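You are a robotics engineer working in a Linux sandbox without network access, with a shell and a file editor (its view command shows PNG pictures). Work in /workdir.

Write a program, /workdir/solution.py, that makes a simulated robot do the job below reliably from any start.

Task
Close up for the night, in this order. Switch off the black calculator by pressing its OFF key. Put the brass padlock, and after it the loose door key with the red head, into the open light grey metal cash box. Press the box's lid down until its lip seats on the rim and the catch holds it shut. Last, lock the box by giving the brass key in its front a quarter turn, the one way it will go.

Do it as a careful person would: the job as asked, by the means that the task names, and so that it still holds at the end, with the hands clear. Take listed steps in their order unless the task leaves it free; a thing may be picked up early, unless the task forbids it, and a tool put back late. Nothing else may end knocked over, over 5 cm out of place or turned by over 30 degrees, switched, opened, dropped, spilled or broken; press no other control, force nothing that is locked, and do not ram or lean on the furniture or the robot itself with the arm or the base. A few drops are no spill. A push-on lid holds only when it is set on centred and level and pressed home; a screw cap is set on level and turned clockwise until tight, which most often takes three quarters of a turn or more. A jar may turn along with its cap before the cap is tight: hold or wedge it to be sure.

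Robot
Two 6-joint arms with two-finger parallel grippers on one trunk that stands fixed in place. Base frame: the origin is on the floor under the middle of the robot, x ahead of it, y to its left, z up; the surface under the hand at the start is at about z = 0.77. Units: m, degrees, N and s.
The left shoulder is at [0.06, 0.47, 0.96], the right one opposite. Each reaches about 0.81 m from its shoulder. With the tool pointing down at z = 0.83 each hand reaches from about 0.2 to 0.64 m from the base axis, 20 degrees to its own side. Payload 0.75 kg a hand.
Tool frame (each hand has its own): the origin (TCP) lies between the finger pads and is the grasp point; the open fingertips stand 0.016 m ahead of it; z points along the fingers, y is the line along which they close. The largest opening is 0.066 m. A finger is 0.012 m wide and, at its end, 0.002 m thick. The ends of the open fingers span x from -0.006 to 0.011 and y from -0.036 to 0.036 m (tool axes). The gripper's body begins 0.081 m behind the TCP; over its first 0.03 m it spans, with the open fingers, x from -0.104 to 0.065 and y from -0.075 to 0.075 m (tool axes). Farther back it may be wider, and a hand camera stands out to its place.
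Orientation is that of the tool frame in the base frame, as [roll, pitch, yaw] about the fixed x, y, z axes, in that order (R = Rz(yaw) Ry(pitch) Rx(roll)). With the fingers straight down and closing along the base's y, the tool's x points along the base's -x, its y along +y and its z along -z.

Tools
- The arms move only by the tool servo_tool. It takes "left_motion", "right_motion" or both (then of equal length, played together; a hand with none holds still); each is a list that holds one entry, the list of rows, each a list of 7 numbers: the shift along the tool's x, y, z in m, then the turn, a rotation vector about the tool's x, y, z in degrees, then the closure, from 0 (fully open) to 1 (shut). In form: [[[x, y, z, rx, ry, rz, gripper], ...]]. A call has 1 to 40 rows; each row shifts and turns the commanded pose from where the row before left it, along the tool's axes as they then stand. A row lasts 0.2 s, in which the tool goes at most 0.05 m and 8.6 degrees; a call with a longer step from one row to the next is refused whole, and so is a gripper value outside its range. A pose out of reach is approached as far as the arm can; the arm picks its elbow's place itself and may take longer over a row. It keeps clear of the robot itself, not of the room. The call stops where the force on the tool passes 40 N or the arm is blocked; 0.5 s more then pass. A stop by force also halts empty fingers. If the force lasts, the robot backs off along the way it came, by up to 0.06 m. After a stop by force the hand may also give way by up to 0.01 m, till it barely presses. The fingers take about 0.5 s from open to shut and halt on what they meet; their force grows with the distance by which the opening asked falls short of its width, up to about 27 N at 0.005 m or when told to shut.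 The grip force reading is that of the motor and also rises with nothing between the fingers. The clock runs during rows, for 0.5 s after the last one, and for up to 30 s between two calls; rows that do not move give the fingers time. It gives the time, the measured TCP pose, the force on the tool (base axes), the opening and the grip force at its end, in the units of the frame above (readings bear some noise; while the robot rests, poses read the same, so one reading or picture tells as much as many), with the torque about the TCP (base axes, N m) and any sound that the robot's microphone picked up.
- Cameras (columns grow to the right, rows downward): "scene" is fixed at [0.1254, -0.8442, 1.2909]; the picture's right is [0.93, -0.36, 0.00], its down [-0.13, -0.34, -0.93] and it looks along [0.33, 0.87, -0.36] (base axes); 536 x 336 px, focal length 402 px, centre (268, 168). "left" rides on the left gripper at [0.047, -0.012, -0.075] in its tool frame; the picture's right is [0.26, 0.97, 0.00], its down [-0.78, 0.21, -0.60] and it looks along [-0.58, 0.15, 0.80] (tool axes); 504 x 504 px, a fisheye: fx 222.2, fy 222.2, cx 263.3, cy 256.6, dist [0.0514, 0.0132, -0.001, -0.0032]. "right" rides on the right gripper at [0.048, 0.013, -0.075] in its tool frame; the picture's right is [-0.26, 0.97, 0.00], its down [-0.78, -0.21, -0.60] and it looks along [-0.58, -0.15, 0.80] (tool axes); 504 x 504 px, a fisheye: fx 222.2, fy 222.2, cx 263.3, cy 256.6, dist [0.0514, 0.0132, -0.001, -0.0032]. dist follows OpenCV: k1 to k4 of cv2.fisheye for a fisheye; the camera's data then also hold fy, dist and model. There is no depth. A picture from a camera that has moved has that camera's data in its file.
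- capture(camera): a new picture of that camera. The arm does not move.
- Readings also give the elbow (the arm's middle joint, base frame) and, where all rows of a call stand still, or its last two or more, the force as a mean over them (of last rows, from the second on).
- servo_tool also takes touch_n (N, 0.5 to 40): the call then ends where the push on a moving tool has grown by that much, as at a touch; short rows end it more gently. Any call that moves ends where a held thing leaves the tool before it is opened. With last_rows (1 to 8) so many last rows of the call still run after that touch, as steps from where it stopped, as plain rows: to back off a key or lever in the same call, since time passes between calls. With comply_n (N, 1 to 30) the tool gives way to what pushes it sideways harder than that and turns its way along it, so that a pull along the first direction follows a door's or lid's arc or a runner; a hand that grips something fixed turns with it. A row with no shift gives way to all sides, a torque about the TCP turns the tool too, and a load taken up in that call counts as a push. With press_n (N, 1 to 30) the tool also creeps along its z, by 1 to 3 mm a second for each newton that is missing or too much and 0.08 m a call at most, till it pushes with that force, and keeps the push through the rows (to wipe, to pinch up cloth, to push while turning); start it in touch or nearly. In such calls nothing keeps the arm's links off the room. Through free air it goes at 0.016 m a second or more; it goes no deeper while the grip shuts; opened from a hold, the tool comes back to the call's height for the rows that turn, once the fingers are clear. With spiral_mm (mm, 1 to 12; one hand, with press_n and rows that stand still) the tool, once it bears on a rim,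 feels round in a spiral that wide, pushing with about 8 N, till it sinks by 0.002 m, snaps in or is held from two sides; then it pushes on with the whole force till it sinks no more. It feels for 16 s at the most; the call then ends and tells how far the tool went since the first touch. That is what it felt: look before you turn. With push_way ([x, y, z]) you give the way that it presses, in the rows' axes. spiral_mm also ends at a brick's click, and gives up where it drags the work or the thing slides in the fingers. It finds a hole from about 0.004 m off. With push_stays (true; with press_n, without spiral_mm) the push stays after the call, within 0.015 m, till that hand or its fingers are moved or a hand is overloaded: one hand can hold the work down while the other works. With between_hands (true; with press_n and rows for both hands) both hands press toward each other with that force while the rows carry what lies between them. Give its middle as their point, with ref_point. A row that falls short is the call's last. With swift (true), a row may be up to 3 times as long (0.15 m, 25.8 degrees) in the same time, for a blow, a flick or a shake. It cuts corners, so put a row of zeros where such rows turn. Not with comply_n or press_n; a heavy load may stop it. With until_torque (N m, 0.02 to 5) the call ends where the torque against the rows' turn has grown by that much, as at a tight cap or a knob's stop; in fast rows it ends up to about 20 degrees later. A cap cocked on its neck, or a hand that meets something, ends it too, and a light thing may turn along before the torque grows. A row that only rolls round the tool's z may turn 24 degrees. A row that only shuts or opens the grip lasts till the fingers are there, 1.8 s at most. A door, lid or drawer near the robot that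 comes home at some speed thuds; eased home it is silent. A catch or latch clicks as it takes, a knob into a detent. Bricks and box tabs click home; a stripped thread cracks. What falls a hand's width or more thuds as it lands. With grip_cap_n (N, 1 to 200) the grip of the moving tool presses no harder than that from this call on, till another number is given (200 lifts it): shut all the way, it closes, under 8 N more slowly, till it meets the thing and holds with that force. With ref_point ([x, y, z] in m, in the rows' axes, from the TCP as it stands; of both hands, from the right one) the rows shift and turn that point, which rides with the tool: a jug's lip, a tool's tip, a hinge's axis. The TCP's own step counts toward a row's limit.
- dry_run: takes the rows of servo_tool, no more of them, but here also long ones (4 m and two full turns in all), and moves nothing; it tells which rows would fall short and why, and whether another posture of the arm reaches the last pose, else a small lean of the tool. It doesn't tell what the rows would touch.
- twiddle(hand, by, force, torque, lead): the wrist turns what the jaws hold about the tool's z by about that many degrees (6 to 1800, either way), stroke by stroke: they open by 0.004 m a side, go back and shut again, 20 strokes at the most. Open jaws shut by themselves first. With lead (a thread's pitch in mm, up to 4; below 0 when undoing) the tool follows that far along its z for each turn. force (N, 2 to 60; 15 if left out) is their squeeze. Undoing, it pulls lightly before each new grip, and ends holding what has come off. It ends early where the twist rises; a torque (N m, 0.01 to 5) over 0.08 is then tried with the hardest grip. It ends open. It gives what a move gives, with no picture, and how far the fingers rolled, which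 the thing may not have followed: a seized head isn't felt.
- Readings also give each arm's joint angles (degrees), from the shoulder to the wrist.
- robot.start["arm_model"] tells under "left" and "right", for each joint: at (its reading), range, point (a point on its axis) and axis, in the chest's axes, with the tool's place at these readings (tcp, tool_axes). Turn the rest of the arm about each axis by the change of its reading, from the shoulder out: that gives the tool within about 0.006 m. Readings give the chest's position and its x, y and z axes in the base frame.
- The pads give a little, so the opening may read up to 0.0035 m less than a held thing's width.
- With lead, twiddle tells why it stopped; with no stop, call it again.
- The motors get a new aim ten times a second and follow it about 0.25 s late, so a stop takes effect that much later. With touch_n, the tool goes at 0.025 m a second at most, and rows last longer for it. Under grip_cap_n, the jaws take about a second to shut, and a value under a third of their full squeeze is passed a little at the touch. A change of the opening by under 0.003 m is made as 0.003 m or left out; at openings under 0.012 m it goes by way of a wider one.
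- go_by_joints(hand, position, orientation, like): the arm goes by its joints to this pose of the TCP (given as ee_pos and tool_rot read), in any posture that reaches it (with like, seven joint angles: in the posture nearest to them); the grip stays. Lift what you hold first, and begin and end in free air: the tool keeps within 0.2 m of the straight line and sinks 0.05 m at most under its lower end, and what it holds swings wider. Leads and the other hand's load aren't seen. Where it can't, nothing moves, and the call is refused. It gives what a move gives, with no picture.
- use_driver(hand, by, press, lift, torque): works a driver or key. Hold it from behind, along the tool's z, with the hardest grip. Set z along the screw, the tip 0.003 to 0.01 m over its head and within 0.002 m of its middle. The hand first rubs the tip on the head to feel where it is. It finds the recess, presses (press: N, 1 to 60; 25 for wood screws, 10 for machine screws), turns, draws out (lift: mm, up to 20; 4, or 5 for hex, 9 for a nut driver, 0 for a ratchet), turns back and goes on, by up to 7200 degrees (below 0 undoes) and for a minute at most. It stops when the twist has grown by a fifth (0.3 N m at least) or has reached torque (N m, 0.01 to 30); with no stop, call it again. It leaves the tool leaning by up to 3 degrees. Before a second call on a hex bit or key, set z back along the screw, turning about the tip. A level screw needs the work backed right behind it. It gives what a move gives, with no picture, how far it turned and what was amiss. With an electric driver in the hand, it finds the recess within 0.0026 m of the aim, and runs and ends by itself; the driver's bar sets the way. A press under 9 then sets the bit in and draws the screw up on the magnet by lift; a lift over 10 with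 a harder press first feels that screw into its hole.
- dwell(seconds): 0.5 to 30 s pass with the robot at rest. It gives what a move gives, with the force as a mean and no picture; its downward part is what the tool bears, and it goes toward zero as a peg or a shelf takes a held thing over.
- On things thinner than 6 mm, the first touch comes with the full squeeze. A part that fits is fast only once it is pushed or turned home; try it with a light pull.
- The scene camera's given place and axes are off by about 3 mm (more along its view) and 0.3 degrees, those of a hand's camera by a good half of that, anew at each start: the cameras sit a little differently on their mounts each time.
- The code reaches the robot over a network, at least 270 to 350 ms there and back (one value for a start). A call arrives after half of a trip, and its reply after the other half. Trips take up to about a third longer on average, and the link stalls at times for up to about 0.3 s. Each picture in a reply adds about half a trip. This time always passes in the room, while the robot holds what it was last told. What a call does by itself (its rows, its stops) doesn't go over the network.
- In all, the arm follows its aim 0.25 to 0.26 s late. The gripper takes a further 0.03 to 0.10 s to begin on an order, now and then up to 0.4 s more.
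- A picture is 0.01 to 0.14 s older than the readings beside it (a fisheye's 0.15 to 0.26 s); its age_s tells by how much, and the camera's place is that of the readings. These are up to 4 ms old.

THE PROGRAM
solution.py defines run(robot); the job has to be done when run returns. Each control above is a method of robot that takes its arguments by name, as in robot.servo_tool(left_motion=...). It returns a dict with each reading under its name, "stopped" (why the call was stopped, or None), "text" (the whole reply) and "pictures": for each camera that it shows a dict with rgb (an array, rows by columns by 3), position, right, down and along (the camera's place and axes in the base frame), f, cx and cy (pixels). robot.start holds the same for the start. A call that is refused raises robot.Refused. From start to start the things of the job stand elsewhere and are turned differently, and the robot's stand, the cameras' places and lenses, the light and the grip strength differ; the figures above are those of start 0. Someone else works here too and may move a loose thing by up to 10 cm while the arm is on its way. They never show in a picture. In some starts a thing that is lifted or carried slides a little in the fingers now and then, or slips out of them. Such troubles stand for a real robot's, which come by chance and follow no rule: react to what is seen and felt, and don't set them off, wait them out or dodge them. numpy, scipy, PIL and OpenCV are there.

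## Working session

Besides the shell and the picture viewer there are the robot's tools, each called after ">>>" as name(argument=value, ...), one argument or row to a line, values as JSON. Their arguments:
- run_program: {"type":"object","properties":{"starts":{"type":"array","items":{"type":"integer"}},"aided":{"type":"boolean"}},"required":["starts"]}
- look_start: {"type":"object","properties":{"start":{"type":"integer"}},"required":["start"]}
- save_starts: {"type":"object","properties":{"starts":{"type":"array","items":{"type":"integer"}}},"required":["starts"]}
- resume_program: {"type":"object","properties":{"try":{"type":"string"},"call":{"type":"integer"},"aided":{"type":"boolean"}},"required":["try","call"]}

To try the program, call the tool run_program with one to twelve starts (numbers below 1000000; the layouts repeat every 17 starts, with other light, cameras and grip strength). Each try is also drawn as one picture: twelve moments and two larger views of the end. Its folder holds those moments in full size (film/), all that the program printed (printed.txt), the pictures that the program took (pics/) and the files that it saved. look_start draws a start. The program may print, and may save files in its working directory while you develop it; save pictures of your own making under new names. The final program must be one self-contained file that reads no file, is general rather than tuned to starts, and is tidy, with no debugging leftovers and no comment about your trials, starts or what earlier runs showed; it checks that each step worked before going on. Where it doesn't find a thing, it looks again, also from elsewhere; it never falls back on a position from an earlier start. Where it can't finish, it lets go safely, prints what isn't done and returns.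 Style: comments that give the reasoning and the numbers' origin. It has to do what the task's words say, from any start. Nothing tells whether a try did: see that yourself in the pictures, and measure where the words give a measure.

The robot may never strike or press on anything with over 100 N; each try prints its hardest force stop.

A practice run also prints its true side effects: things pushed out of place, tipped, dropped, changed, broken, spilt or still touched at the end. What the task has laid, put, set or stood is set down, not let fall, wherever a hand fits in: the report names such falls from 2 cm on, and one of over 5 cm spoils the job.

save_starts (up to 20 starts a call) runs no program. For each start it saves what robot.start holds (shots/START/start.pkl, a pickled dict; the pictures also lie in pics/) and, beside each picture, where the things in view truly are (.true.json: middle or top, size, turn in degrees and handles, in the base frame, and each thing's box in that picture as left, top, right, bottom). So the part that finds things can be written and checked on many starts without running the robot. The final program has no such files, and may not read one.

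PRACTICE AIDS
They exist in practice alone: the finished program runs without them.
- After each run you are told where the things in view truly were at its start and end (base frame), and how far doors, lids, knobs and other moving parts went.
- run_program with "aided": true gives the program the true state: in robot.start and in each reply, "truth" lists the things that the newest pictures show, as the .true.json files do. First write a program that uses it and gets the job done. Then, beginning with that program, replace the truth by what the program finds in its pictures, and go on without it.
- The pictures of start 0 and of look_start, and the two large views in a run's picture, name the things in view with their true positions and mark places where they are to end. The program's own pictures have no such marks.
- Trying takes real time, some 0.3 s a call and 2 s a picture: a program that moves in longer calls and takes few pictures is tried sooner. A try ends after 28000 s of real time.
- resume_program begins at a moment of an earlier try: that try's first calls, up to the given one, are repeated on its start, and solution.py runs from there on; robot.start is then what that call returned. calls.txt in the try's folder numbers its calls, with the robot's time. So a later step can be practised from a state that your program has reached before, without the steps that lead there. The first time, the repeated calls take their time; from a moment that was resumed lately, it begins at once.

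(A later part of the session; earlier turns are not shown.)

View /workdir/v/m_scene_0.png

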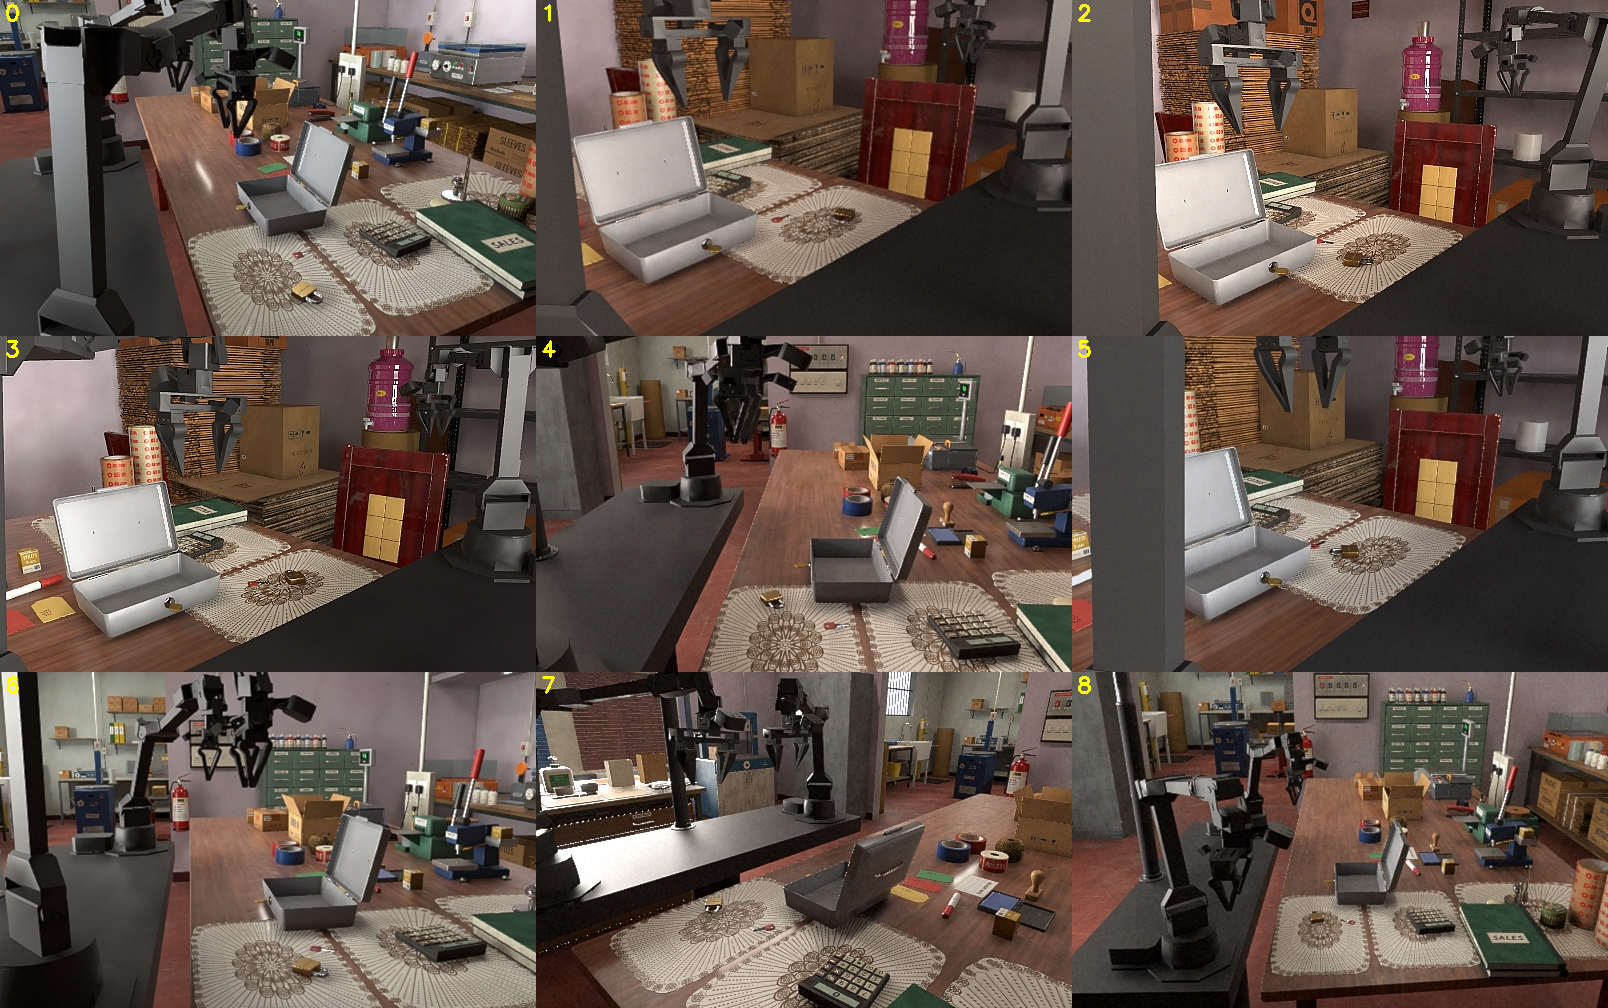

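View /workdir/v/m_scene_9.png

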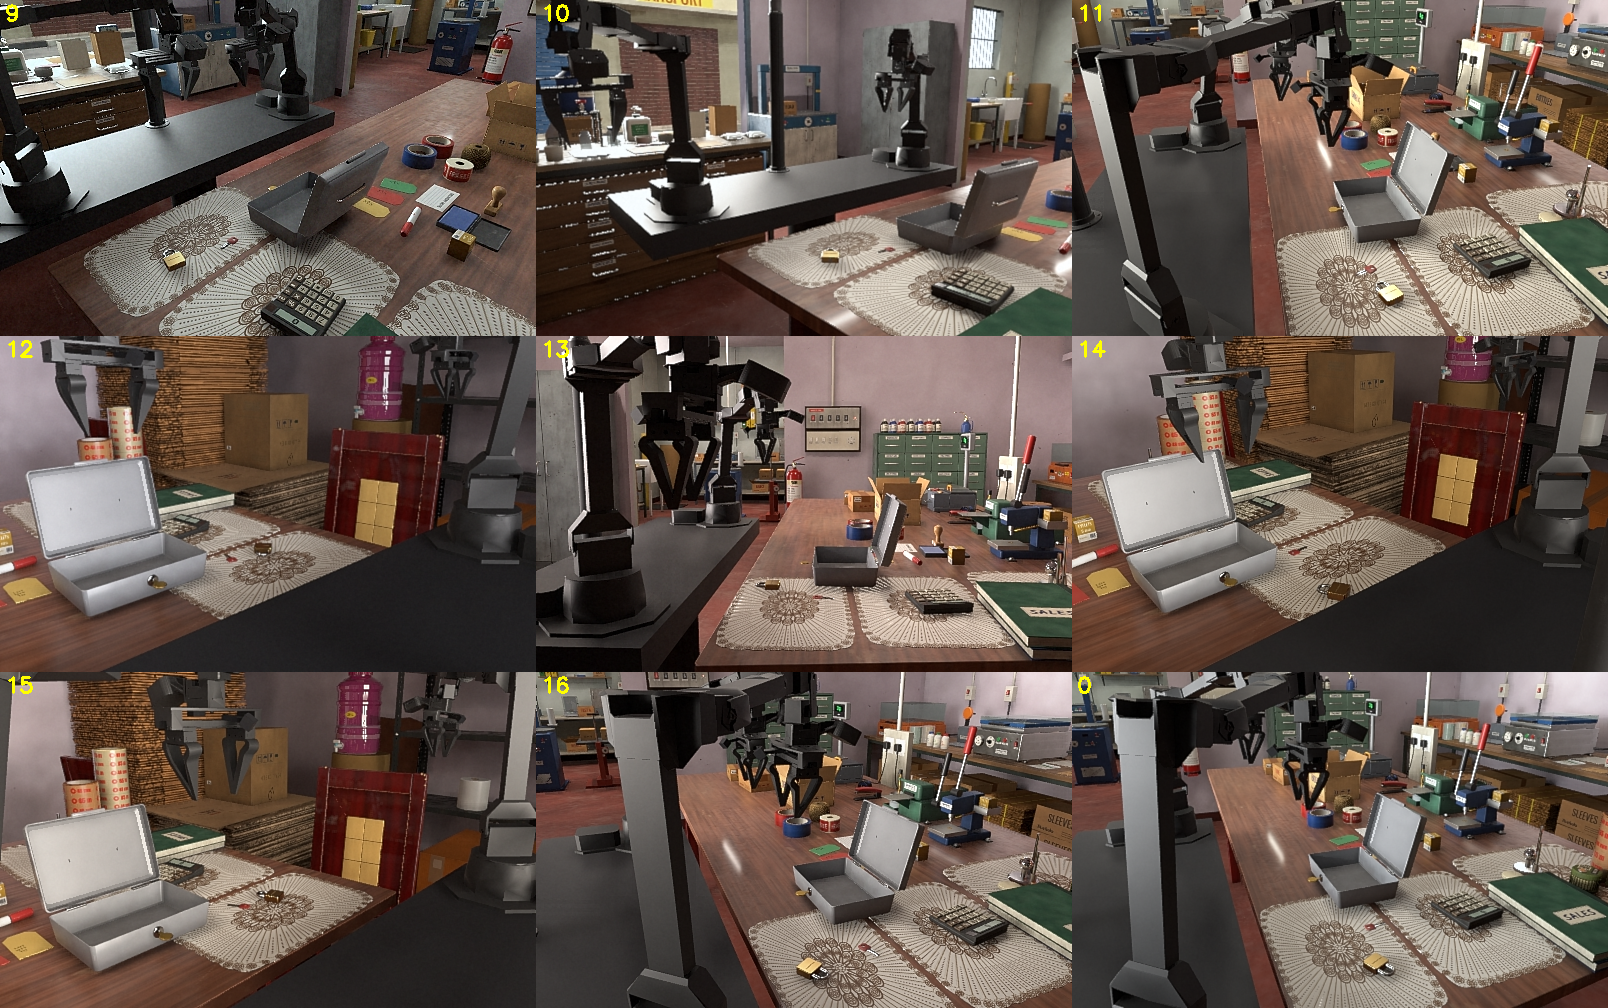

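View /workdir/v/m_right_1.png

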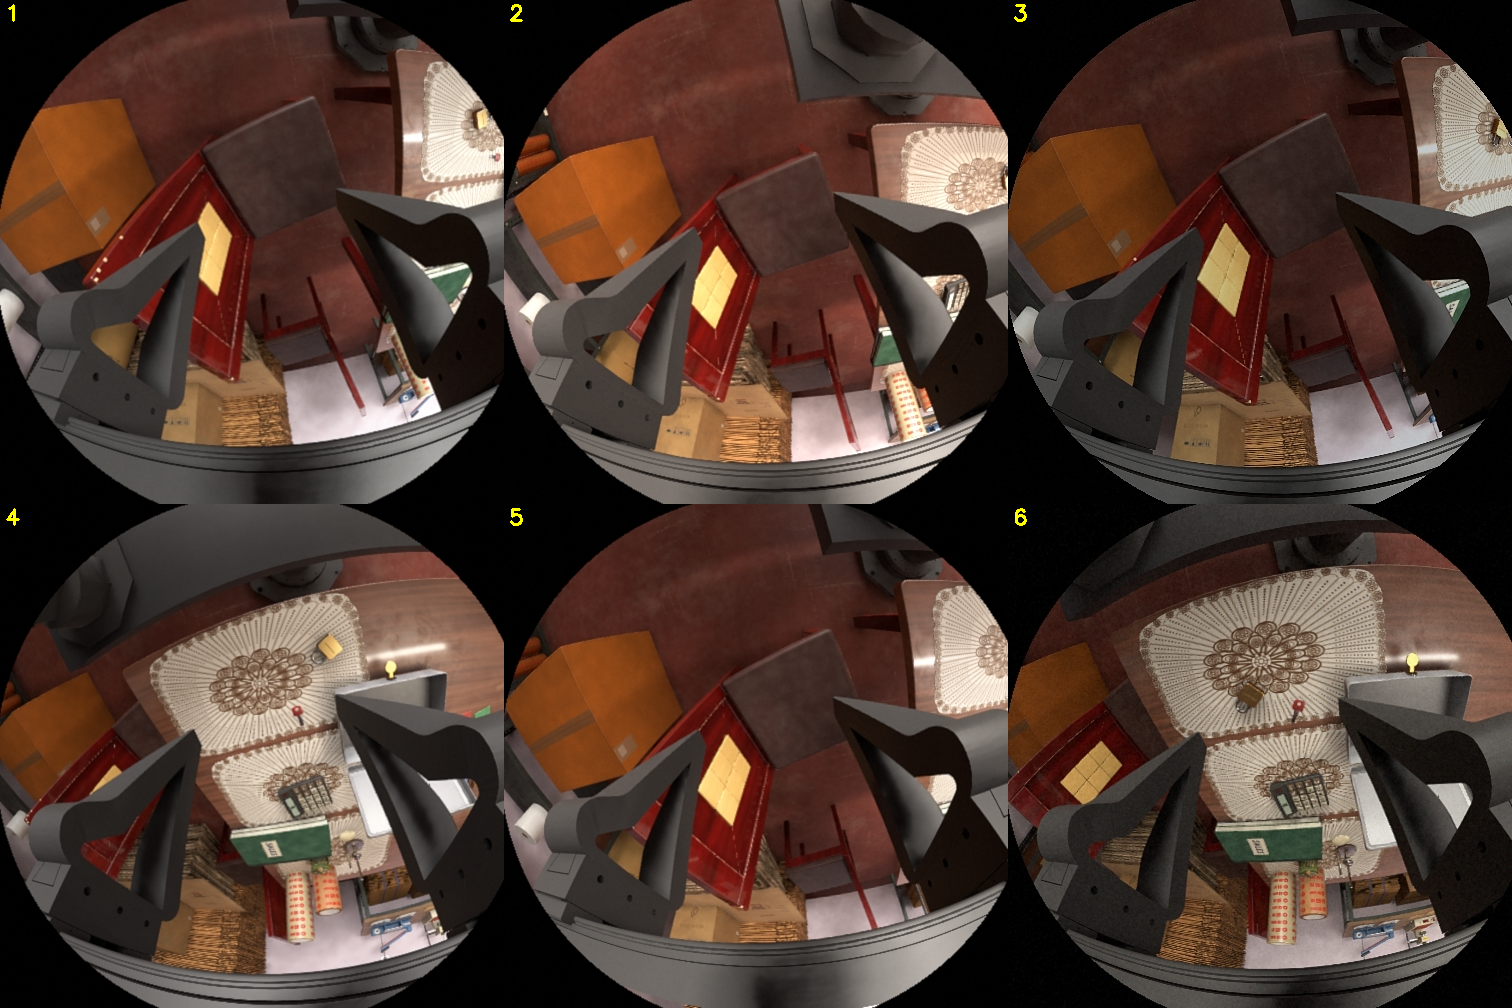

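```bash
cd /workdir; cat > /tmp/a.py <<'E'
import json,pickle,numpy as np
np.set_printoptions(precision=3,suppress=True,linewidth=200)
for s in range(17):
    st=pickle.load(open(f'shots/{s}/start.pkl','rb'))
    print(s,'L',st['left_ee_pos'],st['left_tool_rot'],'R',st['right_ee_pos'],st['right_tool_rot'],st['chest position'], st['arm_model']['right']['point'][1], st['arm_model']['left']['point'][1])
    p=st['pictures']
    print('    scene',p['scene']['position'],p['scene']['along'],p['scene']['f'],p['scene']['rgb'].shape,'| R',p['right']['f'],p['right']['fy'],p['right']['cx'],p['right']['cy'],p['right']['dist'],p['right']['rgb'].shape)
    from scipy.spatial.transform import Rotation as Ro
    for h in ['left','right']:
        R=Ro.from_euler('xyz',st[h+'_tool_rot'],degrees=True).as_matrix()
        print('    ',h,R.T@(p[h]['position']-st[h+'_ee_pos']),R.T@p[h]['right'],R.T@p[h]['along'],st[h+'_joint angles'])
E
python3 /tmp/a.py
```

```text
0 L [0.262, 0.1248, 1.1275] [179.4, -0.3, 179.9] R [0.3156, -0.1609, 1.0958] [-179.4, -0.5, -179.9] [0.0, 0.0002, 0.96] [0.06, -0.47, 0.0] [0.06, 0.47, 0.0]
    scene [ 0.125 -0.844  1.291] [ 0.333  0.871 -0.362] 402.4 (336, 536, 3) | R 222.2 222.2 263.3 256.6 [ 0.051  0.013 -0.001 -0.003] (504, 504, 3)
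     left [ 0.047 -0.012 -0.075] [0.255 0.967 0.   ] [-0.577  0.152  0.802] [59.7, 10.6, 0.0, 63.3, 0.0, 106.8, 59.5]
     right [ 0.047  0.012 -0.075] [-0.257  0.966  0.   ] [-0.577 -0.154  0.802] [50.4, 9.4, 0.0, 71.1, 0.0, 100.3, 50.2]
1 L [0.3085, 0.1751, 1.0963] [179.5, -0.4, 179.9] R [0.3446, -0.6986, 1.0887] [178.8, -1.5, 180.0] [0.0002, -0.0001, 0.96] [0.06, -0.47, 0.0] [0.06, 0.47, 0.0]
    scene [-0.233  0.535  1.196] [ 0.665 -0.677 -0.315] 461.6 (336, 536, 3) | R 222.2 222.2 263.3 256.6 [ 0.051  0.013 -0.001 -0.003] (504, 504, 3)
     left [ 0.047 -0.013 -0.075] [ 0.253  0.967 -0.   ] [-0.576  0.151  0.803] [49.9, 6.1, 0.0, 75.4, 0.0, 99.2, 49.8]
     right [ 0.047  0.012 -0.076] [-0.259  0.966  0.001] [-0.574 -0.155  0.804] [-38.8, 2.7, 0.0, 81.2, 0.0, 98.1, -38.8]
2 L [0.3121, 0.1668, 1.097] [179.5, -0.4, 179.9] R [0.2571, -0.6518, 1.1161] [178.9, -1.1, 180.0] [0.0, 0.0, 0.9599] [0.06, -0.47, 0.0] [0.06, 0.47, 0.0]
    scene [-0.163  0.537  1.164] [ 0.647 -0.73  -0.222] 417.5 (336, 536, 3) | R 222.2 222.2 263.3 256.6 [ 0.051  0.013 -0.001 -0.003] (504, 504, 3)
     left [ 0.046 -0.012 -0.075] [0.257 0.966 0.002] [-0.576  0.152  0.803] [50.2, 7.9, 0.0, 72.9, 0.0, 99.8, 50.1]
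     right [ 0.047  0.012 -0.076] [-0.255  0.967  0.002] [-0.577 -0.154  0.802] [-42.7, -15.4, 0.0, 95.6, 0.0, 101.3, -42.7]
3 L [0.2602, 0.1293, 1.0964] [179.4, -0.3, 179.9] R [0.3452, -0.6985, 1.0818] [178.7, -1.8, 179.9] [0.0, -0.0, 0.96] [0.06, -0.47, 0.0] [0.06, 0.47, 0.0]
    scene [-0.285  0.487  1.214] [ 0.724 -0.638 -0.263] 443.1 (336, 536, 3) | R 222.2 222.2 263.3 256.6 [ 0.051  0.013 -0.001 -0.003] (504, 504, 3)
     left [ 0.048 -0.012 -0.075] [0.258 0.966 0.001] [-0.577  0.153  0.802] [59.6, 8.1, 0.0, 72.8, 0.0, 99.8, 59.5]
     right [ 0.047  0.013 -0.076] [-0.255  0.967  0.001] [-0.578 -0.153  0.801] [-38.6, 2.8, 0.0, 82.5, -0.2, 96.9, -38.5]
4 L [0.2761, 0.0905, 1.0957] [179.4, -0.3, -180.0] R [0.298, -0.1915, 1.1415] [-179.5, -0.3, -179.9] [0.0, 0.0, 0.9598] [0.06, -0.47, 0.0] [0.06, 0.47, 0.0]
    scene [ 0.408 -0.898  1.23 ] [-0.008  0.958 -0.285] 433.3 (336, 536, 3) | R 222.2 222.2 263.3 256.6 [ 0.051  0.013 -0.001 -0.003] (504, 504, 3)
     left [ 0.048 -0.013 -0.075] [0.255 0.967 0.001] [-0.577  0.151  0.803] [60.4, 17.4, 0.0, 59.7, 0.0, 103.6, 60.3]
     right [ 0.047  0.013 -0.075] [-0.257  0.966  0.   ] [-0.577 -0.154  0.802] [49.5, 4.1, 0.0, 69.2, 0.0, 107.3, 49.4]
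5 L [0.2647, 0.119, 1.1282] [179.5, -0.4, 179.9] R [0.3236, -0.7233, 1.0817] [178.7, -1.5, 179.9] [-0.0, -0.0, 0.96] [0.06, -0.47, 0.0] [0.06, 0.47, 0.0]
    scene [-0.143  0.547  1.179] [ 0.597 -0.738 -0.314] 461.6 (336, 536, 3) | R 222.2 222.2 263.3 256.6 [ 0.051  0.013 -0.001 -0.003] (504, 504, 3)
     left [ 0.047 -0.013 -0.075] [0.255 0.967 0.001] [-0.578  0.152  0.802] [59.7, 12.2, 0.0, 60.9, 0.1, 107.5, 59.6]
     right [ 0.047  0.013 -0.076] [-0.256  0.967 -0.001] [-0.577 -0.152  0.802] [-43.7, 2.7, 0.0, 82.6, -0.1, 96.7, -43.7]
6 L [0.2857, 0.0496, 1.0955] [179.4, -0.4, 179.9] R [0.3378, -0.2461, 1.0965] [-179.7, -0.6, -179.9] [-0.0, -0.0, 0.9601] [0.06, -0.47, 0.0] [0.06, 0.47, 0.0]
    scene [ 0.238 -0.987  1.128] [ 0.17   0.968 -0.185] 438.3 (336, 536, 3) | R 222.2 222.2 263.3 256.6 [ 0.051  0.013 -0.001 -0.003] (504, 504, 3)
     left [ 0.048 -0.012 -0.075] [0.256 0.967 0.001] [-0.577  0.152  0.803] [61.7, 29.0, 0.0, 41.2, 0.1, 110.6, 61.6]
     right [ 0.047  0.013 -0.076] [-0.256  0.967  0.002] [-0.578 -0.155  0.801] [38.8, 0.3, 0.0, 82.7, 0.1, 97.7, 38.7]
7 L [0.2739, 0.0948, 1.0958] [179.4, -0.4, 179.9] R [0.3099, -0.1709, 1.0965] [-179.6, -0.5, -179.9] [-0.0001, -0.0001, 0.9601] [0.06, -0.47, 0.0] [0.06, 0.47, 0.0]
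    scene [ 0.998 -0.557  1.209] [-0.67   0.67  -0.321] 343.4 (336, 536, 3) | R 222.2 222.2 263.3 256.6 [ 0.051  0.013 -0.001 -0.003] (504, 504, 3)
     left [ 0.047 -0.013 -0.075] [0.257 0.966 0.001] [-0.577  0.153  0.802] [60.3, 16.4, 0.0, 61.2, 0.1, 103.2, 60.2]
     right [ 0.047  0.012 -0.076] [-0.255  0.967  0.   ] [-0.577 -0.153  0.802] [50.1, 6.9, 0.0, 74.3, 0.2, 99.4, 50.0]
8 L [0.284, 0.0592, 1.0949] [179.3, -0.4, 179.9] R [0.2327, -0.6754, 1.1141] [178.8, -1.1, 179.9] [-0.0002, -0.0001, 0.9601] [0.06, -0.47, 0.0] [0.06, 0.47, 0.0]
    scene [ 0.409 -1.448  1.503] [ 0.021  0.937 -0.349] 461.6 (336, 536, 3) | R 222.2 222.2 263.3 256.6 [ 0.051  0.013 -0.001 -0.003] (504, 504, 3)
     left [ 0.048 -0.012 -0.075] [ 0.257  0.966 -0.001] [-0.577  0.154  0.802] [61.4, 25.9, 0.0, 46.4, 0.0, 108.5, 61.3]
     right [ 0.047  0.013 -0.076] [-0.256  0.967  0.   ] [-0.576 -0.153  0.803] [-49.8, -15.3, 0.0, 96.0, -0.1, 101.0, -49.8]
9 L [0.2867, 0.0492, 1.0945] [179.2, -0.3, 179.9] R [0.2944, -0.1974, 1.097] [-179.6, -0.3, 180.0] [-0.0001, -0.0001, 0.9599] [0.06, -0.47, 0.0] [0.06, 0.47, 0.0]
    scene [ 0.982 -0.581  1.33 ] [-0.626  0.619 -0.475] 354.3 (336, 536, 3) | R 222.2 222.2 263.3 256.6 [ 0.051  0.013 -0.001 -0.003] (504, 504, 3)
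     left [ 0.047 -0.013 -0.075] [0.258 0.966 0.001] [-0.575  0.152  0.804] [61.7, 29.3, 0.0, 40.9, 0.0, 110.7, 61.6]
     right [ 0.047  0.013 -0.076] [-0.255  0.967  0.001] [-0.576 -0.153  0.803] [49.3, 0.8, 0.0, 82.0, 0.0, 97.7, 49.2]
10 L [0.2764, 0.0891, 1.0962] [179.4, -0.3, 180.0] R [0.3171, -0.7299, 1.0852] [178.5, -1.5, 179.9] [0.0, -0.0001, 0.9598] [0.06, -0.47, 0.0] [0.06, 0.47, 0.0]
    scene [ 1.088 -0.865  1.181] [-0.775  0.597 -0.207] 413.0 (336, 536, 3) | R 222.2 222.2 263.3 256.6 [ 0.051  0.013 -0.001 -0.003] (504, 504, 3)
     left [ 0.047 -0.013 -0.075] [ 0.255  0.967 -0.002] [-0.576  0.154  0.803] [60.4, 17.8, 0.0, 58.9, 0.0, 104.0, 60.3]
     right [ 0.047  0.013 -0.076] [-0.256  0.967 -0.   ] [-0.576 -0.152  0.803] [-45.3, 2.8, 0.0, 81.8, -0.1, 97.5, -45.2]
11 L [0.2823, 0.0673, 1.0958] [179.3, -0.3, 179.9] R [0.3387, -0.2457, 1.097] [-179.7, -0.5, -179.9] [0.0, 0.0, 0.96] [0.06, -0.47, 0.0] [0.06, 0.47, 0.0]
    scene [ 0.207 -0.92   1.342] [ 0.2    0.889 -0.413] 404.4 (336, 536, 3) | R 222.2 222.2 263.3 256.6 [ 0.051  0.013 -0.001 -0.003] (504, 504, 3)
     left [ 0.047 -0.013 -0.075] [0.255 0.967 0.001] [-0.577  0.151  0.803] [61.1, 23.6, 0.0, 50.1, 0.0, 107.1, 60.9]
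     right [ 0.047  0.013 -0.076] [-0.257  0.966  0.002] [-0.577 -0.155  0.802] [38.8, 0.5, 0.0, 82.4, 0.0, 97.7, 38.7]
12 L [0.3163, 0.1599, 1.0968] [179.7, -0.4, 179.9] R [0.2511, -0.6589, 1.1226] [178.9, -1.1, 180.0] [-0.0001, -0.0002, 0.9599] [0.06, -0.47, 0.0] [0.06, 0.47, 0.0]
    scene [-0.285  0.443  1.157] [ 0.701 -0.662 -0.264] 461.6 (336, 536, 3) | R 222.2 222.2 263.3 256.6 [ 0.051  0.013 -0.001 -0.003] (504, 504, 3)
     left [ 0.047 -0.013 -0.075] [ 0.254  0.967 -0.   ] [-0.578  0.152  0.802] [50.4, 9.6, 0.0, 70.7, 0.1, 100.3, 50.2]
     right [ 0.047  0.013 -0.076] [-0.257  0.966  0.   ] [-0.577 -0.154  0.802] [-44.7, -15.1, 0.0, 94.1, 0.0, 102.6, -44.7]
13 L [0.2762, 0.0892, 1.0959] [179.4, -0.4, 179.9] R [0.3019, -0.7436, 1.0855] [178.4, -1.4, 180.0] [0.0002, 0.0, 0.9601] [0.06, -0.47, 0.0] [0.06, 0.47, 0.0]
    scene [ 0.455 -1.245  1.142] [-0.048  0.99  -0.131] 461.6 (336, 536, 3) | R 222.2 222.2 263.3 256.6 [ 0.051  0.013 -0.001 -0.003] (504, 504, 3)
     left [ 0.047 -0.012 -0.075] [0.256 0.967 0.001] [-0.578  0.152  0.802] [60.4, 17.7, 0.0, 59.2, 0.1, 103.8, 60.3]
     right [ 0.047  0.012 -0.076] [-0.256  0.967  0.   ] [-0.578 -0.153  0.802] [-48.5, 2.8, 0.0, 81.8, 0.0, 97.5, -48.6]
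14 L [0.2645, 0.1193, 1.0971] [179.5, -0.2, 179.9] R [0.3284, -0.7172, 1.0806] [178.6, -1.7, -180.0] [0.0001, 0.0, 0.9599] [0.06, -0.47, 0.0] [0.06, 0.47, 0.0]
    scene [-0.302  0.402  1.263] [ 0.705 -0.604 -0.372] 461.6 (336, 536, 3) | R 222.2 222.2 263.3 256.6 [ 0.051  0.013 -0.001 -0.003] (504, 504, 3)
     left [ 0.047 -0.013 -0.075] [ 0.257  0.966 -0.   ] [-0.575  0.153  0.804] [59.7, 10.3, 0.0, 69.7, 0.0, 100.6, 59.6]
     right [ 0.047  0.012 -0.076] [-0.256  0.967  0.   ] [-0.577 -0.153  0.803] [-42.6, 2.7, 0.0, 82.8, -0.1, 96.7, -42.6]
15 L [0.2749, 0.0934, 1.0956] [179.4, -0.3, 179.9] R [0.3187, -0.7274, 1.0835] [178.6, -1.6, 179.9] [0.0, 0.0001, 0.96] [0.06, -0.47, 0.0] [0.06, 0.47, 0.0]
    scene [-0.19   0.478  1.194] [ 0.665 -0.694 -0.277] 461.6 (336, 536, 3) | R 222.2 222.2 263.3 256.6 [ 0.051  0.013 -0.001 -0.003] (504, 504, 3)
     left [ 0.047 -0.013 -0.075] [ 0.259  0.966 -0.001] [-0.577  0.155  0.802] [60.3, 16.7, 0.0, 60.8, 0.0, 103.3, 60.2]
     right [ 0.047  0.012 -0.076] [-0.253  0.968 -0.   ] [-0.578 -0.151  0.802] [-44.7, 2.7, 0.0, 82.3, -0.2, 97.2, -44.7]
16 L [0.284, 0.0603, 1.0954] [179.3, -0.4, 180.0] R [0.2939, -0.1977, 1.0966] [-179.5, -0.4, 180.0] [0.0001, -0.0, 0.9601] [0.06, -0.47, 0.0] [0.06, 0.47, 0.0]
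    scene [ 0.045 -0.838  1.288] [ 0.357  0.866 -0.349] 418.6 (336, 536, 3) | R 222.2 222.2 263.3 256.6 [ 0.051  0.013 -0.001 -0.003] (504, 504, 3)
     left [ 0.047 -0.012 -0.075] [0.256 0.967 0.001] [-0.577  0.152  0.803] [61.3, 25.6, 0.0, 46.8, 0.1, 108.3, 61.3]
     right [ 0.047  0.012 -0.075] [-0.255  0.967 -0.   ] [-0.577 -0.152  0.802] [49.4, 0.8, 0.0, 82.1, 0.0, 97.8, 49.3]
```

>>> look_start(
  start=9,
)

```text
clock: 0.0
left_ee_pos: [0.2867, 0.0492, 1.0945]
left_tool_rot: [179.2, -0.3, 179.9]
left_ft_force: [0.6, -1.8, 1.5]
left_torque: [0.03, 0.08, -0.02]
left_finger_gap: 0.0659
left_gripper_force: 0.1
left_joint angles: [61.7, 29.3, 0.0, 40.9, 0.0, 110.7, 61.6]
left_elbow: [0.1542, 0.295, 1.1931]
right_ee_pos: [0.2944, -0.1974, 1.097]
right_tool_rot: [-179.6, -0.3, 180.0]
right_ft_force: [0.5, 0.0, -0.8]
right_torque: [-0.02, 0.01, -0.02]
right_finger_gap: 0.0659
right_gripper_force: 0.0
right_joint angles: [49.3, 0.8, 0.0, 82.0, 0.0, 97.7, 49.2]
right_elbow: [0.1009, -0.422, 1.2589]
chest position: [-0.0001, -0.0001, 0.9599]
chest axes: [[1.0, -0.0002, 0.0], [0.0002, 1.0, 0.0], [0.0, 0.0, 1.0]]
pictures: runs/002_start9/pics/000_scene.png, runs/002_start9/pics/000_right.png, runs/002_start9/pics/000_left.png
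```

View /workdir/runs/002_start9/pics/000_scene.png

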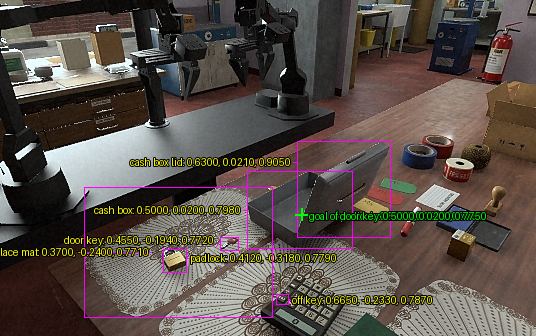

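```bash
cd /workdir; cat > /tmp/m.py <<'E'
import cv2,numpy as np
def crop(s,c,b,k):
    i=cv2.imread(f'shots/{s}/pics/000_{c}.png')[b[1]:b[3],b[0]:b[2]]
    return cv2.resize(i,None,fx=k,fy=k,interpolation=cv2.INTER_CUBIC)
a=crop(9,'scene',(150,136,410,336),3)
b=crop(15,'scene',(10,120,270,320),3)
c=crop(7,'scene',(150,136,410,336),3)
d=crop(4,'scene',(210,136,470,336),3)
cv2.imwrite('v/z.png',np.vstack([np.hstack([a,b]),np.hstack([c,d])]))
E
python3 /tmp/m.py
```

```text
(no output)
```

View /workdir/v/z.png

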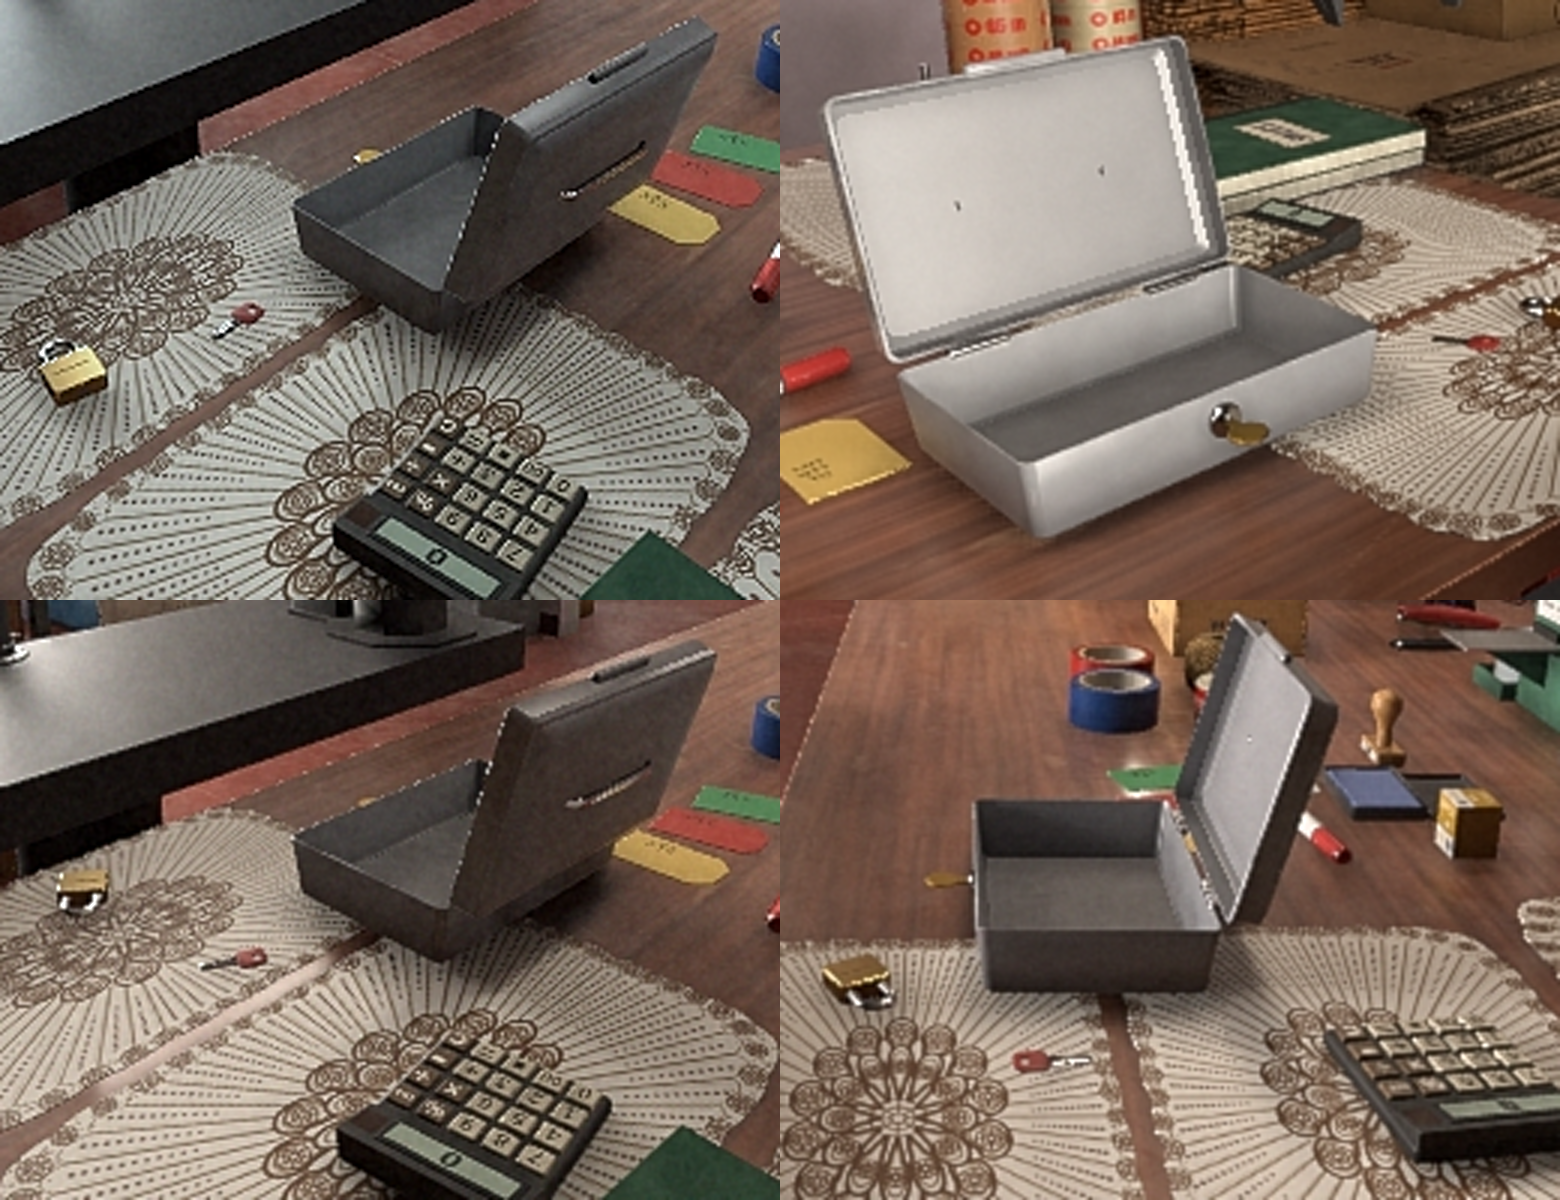

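```bash
cd /workdir; cat > solution.py <<'E'
import numpy as np, pickle, time
from scipy.spatial.transform import Rotation as Ro
np.set_printoptions(precision=4,suppress=True,linewidth=200)
DOWN=np.diag([-1.,1,-1])
def rz(a): return Ro.from_euler('z',a,degrees=True).as_matrix()
def ry(a): return Ro.from_euler('y',a,degrees=True).as_matrix()
def rx(a): return Ro.from_euler('x',a,degrees=True).as_matrix()
LOG=[]
class Arm:
    def __init__(s,robot,h):
        s.r=robot;s.h=h;s.take(robot.start);s.g=0
    def take(s,o):
        s.o=o;s.p=np.array(o[s.h+'_ee_pos']);s.R=Ro.from_euler('xyz',o[s.h+'_tool_rot'],degrees=True).as_matrix()
    def go(s,p,R,g=None,step=0.03,**k):
        if g is not None: s.g=g
        p=np.array(p,float);rv=Ro.from_matrix(s.R.T@R).as_rotvec(degrees=True)
        n=int(max(1,np.ceil(np.linalg.norm(p-s.p)/step),np.ceil(np.linalg.norm(rv)/7)))
        rows=[];Rc=s.R.copy();dR=Ro.from_rotvec(rv/n,degrees=True).as_matrix()
        for i in range(n):
            rows.append([*(Rc.T@(p-s.p)/n),*(rv/n),s.g]);Rc=Rc@dR
        t=time.time()
        o=s.r.servo_tool(**{s.h+'_motion':[[list(map(float,r)) for r in rows]]},**k)
        s.take(o)
        print('go',p,'->',s.p-p,Ro.from_matrix(s.R@R.T).as_rotvec(degrees=True),o['stopped'],o[s.h+'_ft_force'],list(o.get('pictures',{})),o['clock'],round(time.time()-t,1))
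        return o
    def snap(s,tag):
        o=s.r.capture(camera=s.h);LOG.append((tag,o));return o
def run(robot):
    a=Arm(robot,'right')
    o=a.go([.4,-.2,1.0],DOWN);print(o['text']);print(o.keys())
    for i in range(3): a.go([.4,-.2,1.0],DOWN)
    o=robot.servo_tool(right_motion=[[[0,0,0,0,0,0,0]]]);print(o['right_ee_pos'])
    o=robot.servo_tool(right_motion=[[[0,0,0,0,0,0,0]]]);print(o['right_ee_pos'])
    o=a.snap('a');print(o['text']);print(o.keys())
    for p,R in [([.42,-.2,.9],DOWN),([.42,-.2,.9],rz(180-1)@DOWN),([.42,-.2,.9],rz(90)@DOWN),([.45,-.15,.83],DOWN),([.42,-.28,.83],DOWN),([.6,-.2,.92],DOWN),([.66,-.19,.85],DOWN),([.66,-.19,.85],rz(-90)@DOWN),([.5,-.2,.95],DOWN),([.42,.03,.98],DOWN),([.37,.07,.88],DOWN),([.37,.07,.88],ry(-30)@DOWN)]:
        a.go(p,R);a.go(p,R);a.snap('b');print(a.o['right_joint angles'])
    a.go([.37,0,.95],DOWN,g=1);a.snap('shut')
    LOG.append(('scene',robot.capture(camera='scene')))
    pickle.dump(LOG,open('log.pkl','wb'))
E
```

```text
(no output)
```

>>> run_program(
  starts=[0],
  aided=true,
)

```text
start 0: the program ran to its end; ended at 57 s after 46 calls; force stops 0; side effects: none; picture: runs/003_start0/film.png
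truly, at the start (base frame, m): off key middle [0.665, -0.183, 0.787], slid to -0.0 (shut 0.0, open 0.002); padlock middle [0.421, -0.281, 0.779], turned -155.0 degrees; cash box top [0.5, 0.07, 0.775], turned -90.0 degrees; door key middle [0.476, -0.142, 0.772], turned 3.0 degrees; cash box lid middle [0.63, 0.071, 0.905], turned to 105.0 degrees (shut 0.0, open 105.0); cash box key middle [0.393, 0.07, 0.804], turned to 90.0 degrees (shut 0.0, open 90.0); lace mat middle [0.37, -0.19, 0.771], turned -89.0 degrees; cash box middle [0.5, 0.07, 0.798], turned -90.0 degrees
truly, at the end (base frame, m): off key middle [0.665, -0.183, 0.787], slid to -0.0 (shut 0.0, open 0.002); padlock middle [0.421, -0.281, 0.779], turned -155.0 degrees; cash box top [0.5, 0.07, 0.775], turned -90.0 degrees; door key middle [0.476, -0.142, 0.772], turned 3.0 degrees; cash box lid middle [0.63, 0.071, 0.905], turned to 105.0 degrees (shut 0.0, open 105.0); cash box key middle [0.393, 0.07, 0.804], turned to 90.0 degrees (shut 0.0, open 90.0); cash box middle [0.5, 0.07, 0.798], turned -90.0 degrees; lace mat middle [0.37, -0.19, 0.771], turned -89.0 degrees; clear key middle [0.655, -0.12, 0.787], slid to -0.0 (shut 0.0, open 0.002); minus key middle [0.658, -0.141, 0.787], slid to -0.0 (shut 0.0, open 0.002); equals key middle [0.676, -0.117, 0.787], slid to -0.0 (shut 0.0, open 0.002); divide key middle [0.661, -0.162, 0.787], slid to -0.0 (shut 0.0, open 0.002); fibre tag middle [0.61, 0.23, 0.771], turned -90.0 degrees; plus key middle [0.679, -0.138, 0.787], slid to -0.0 (shut 0.0, open 0.002); lace mat middle [0.665, -0.165, 0.771], turned -89.0 degrees; times key middle [0.682, -0.159, 0.787], slid to -0.0 (shut 0.0, open 0.002)
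truly, parts that move: off key slides from 0 (shut) to 2 (open) mm: -0 at the start, -0 to -0 on the way, -0 at the end; cash box lid turns from 0 (shut) to 105 (open) degrees: 105 at the start, 105 to 105 on the way, 105 at the end; cash box key turns from 0 (shut) to 90 (open) degrees: 90 at the start, 90 to 90 on the way, 90 at the end; divide key slides from 0 (shut) to 2 (open) mm: -0 at the start, -0 to -0 on the way, -0 at the end; minus key slides from 0 (shut) to 2 (open) mm: -0 at the start, -0 to -0 on the way, -0 at the end; clear key slides from 0 (shut) to 2 (open) mm: -0 at the start, -0 to -0 on the way, -0 at the end; times key slides from 0 (shut) to 2 (open) mm: -0 at the start, -0 to -0 on the way, -0 at the end; plus key slides from 0 (shut) to 2 (open) mm: -0 at the start, -0 to -0 on the way, -0 at the end
o [ 0.45 -0.15  0.83] -> [ 0.0028 -0.0001  0.0101] [ 0.5009 -0.9996  0.1044] None [-14.0, -13.3, 2.2] [] 26.6 2.0
go [ 0.45 -0.15  0.83] -> [0.0007 0.0013 0.0011] [ 0.1    -0.2     0.0002] None [-15.0, -12.3, 0.6] [] 27.7 0.6
[39.5, 38.5, 0.0, 76.6, 0.0, 64.7, 39.4]
go [ 0.42 -0.28  0.83] -> [-0.0015  0.0029 -0.0089] [-0.401   1.1996  0.1042] None [14.1, 8.1, -4.7] [] 30.0 1.1
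go [ 0.42 -0.28  0.83] -> [-0.0005 -0.0002 -0.0006] [0.0998 0.2001 0.0998] None [10.3, 7.1, -6.7] [] 31.1 0.6
[27.7, 22.7, 0.0, 105.3, 0.3, 52.2, 27.4]
go [ 0.6  -0.2   0.92] -> [-0.0147 -0.0065  0.0076] [ 0.7944 -1.6028 -0.3888] None [-9.9, -5.1, 0.6] [] 34.0 1.5
go [ 0.6  -0.2   0.92] -> [-0.0151 -0.0069  0.0051] [ 0.5958 -1.2021 -0.3937] None [1.2, 1.3, 3.6] [] 35.1 0.7
[26.6, 61.4, 0.0, 14.5, 0.0, 102.9, 26.9]
go [ 0.66 -0.19  0.85] -> [-0.0745 -0.017   0.0728] [ 0.4961 -1.1017 -0.3952] None [-9.7, -4.3, 0.5] [] 36.6 0.7
go [ 0.66 -0.19  0.85] -> [-0.0738 -0.0169  0.0715] [ 0.5958 -1.2021 -0.3937] None [1.9, 0.2, 4.0] [] 37.7 0.7
[26.6, 61.8, 0.0, 14.3, 0.0, 102.6, 26.9]
go [ 0.66 -0.19  0.85] -> [-0.073  -0.0173  0.0665] [-0.343  -1.0817 86.7014] None [-7.1, -3.4, 1.3] [] 39.2 0.7
go [ 0.66 -0.19  0.85] -> [-0.0712 -0.0185  0.0655] [-0.3063 -1.3002 83.5027] None [0.3, 0.7, 3.4] [] 40.3 0.8
[26.3, 63.3, 0.0, 12.5, 0.1, 103.0, 32.8]
go [ 0.5  -0.2   0.95] -> [ 0.0029 -0.0013 -0.0168] [-0.892   1.3055 -0.6897] None [20.1, 12.8, 1.1] [] 42.5 1.1
go [ 0.5  -0.2   0.95] -> [-0.0001  0.0003  0.0009] [-0.1001 -0.0999 -0.1001] None [19.8, 11.7, 1.1] [] 43.6 0.6
[31.6, 34.0, 0.0, 60.7, -0.1, 85.2, 31.7]
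go [0.42 0.03 0.98] -> [ 0.0232 -0.0817  0.0039] [ 0.4024 -1.3993  0.2049] None [-5.3, -6.2, -0.1] [] 46.2 1.3
go [0.42 0.03 0.98] -> [ 0.0232 -0.0808 -0.0063] [-0.2993 -0.8003  0.0979] None [5.1, 5.2, 0.4] [] 47.5 0.9
[47.8, 56.6, 0.0, 14.4, -0.8, 108.8, 47.4]
go [0.37 0.07 0.88] -> [ 0.0546 -0.0954  0.0792] [ 0.3021 -1.1995  0.2031] None [-2.3, -3.9, -0.2] [] 49.4 0.9
go [0.37 0.07 0.88] -> [ 0.0472 -0.0845  0.0713] [ 0.5021 -1.1991  0.2052] None [-3.4, -6.1, 0.5] [] 50.5 0.7
[52.1, 59.4, 0.0, 13.2, -0.6, 106.3, 51.7]
go [0.37 0.07 0.88] -> [-0.0023 -0.001  -0.0004] [-0.5235  0.8991 -0.0959] None [-10.8, -26.8, -0.5] [] 52.9 1.2
go [0.37 0.07 0.88] -> [ 0.0014  0.0016 -0.002 ] [ 0.3443 -0.6006  0.0018] None [4.5, 12.3, 3.9] [] 53.9 0.7
[68.8, 55.7, 0.0, 40.1, -29.4, 74.1, 74.5]
go [0.37 0.   0.95] -> [-0.0021 -0.     -0.018 ] [-1.3996  0.4012 -0.0951] None [-3.8, -5.6, -7.5] [] 56.3 1.2
```

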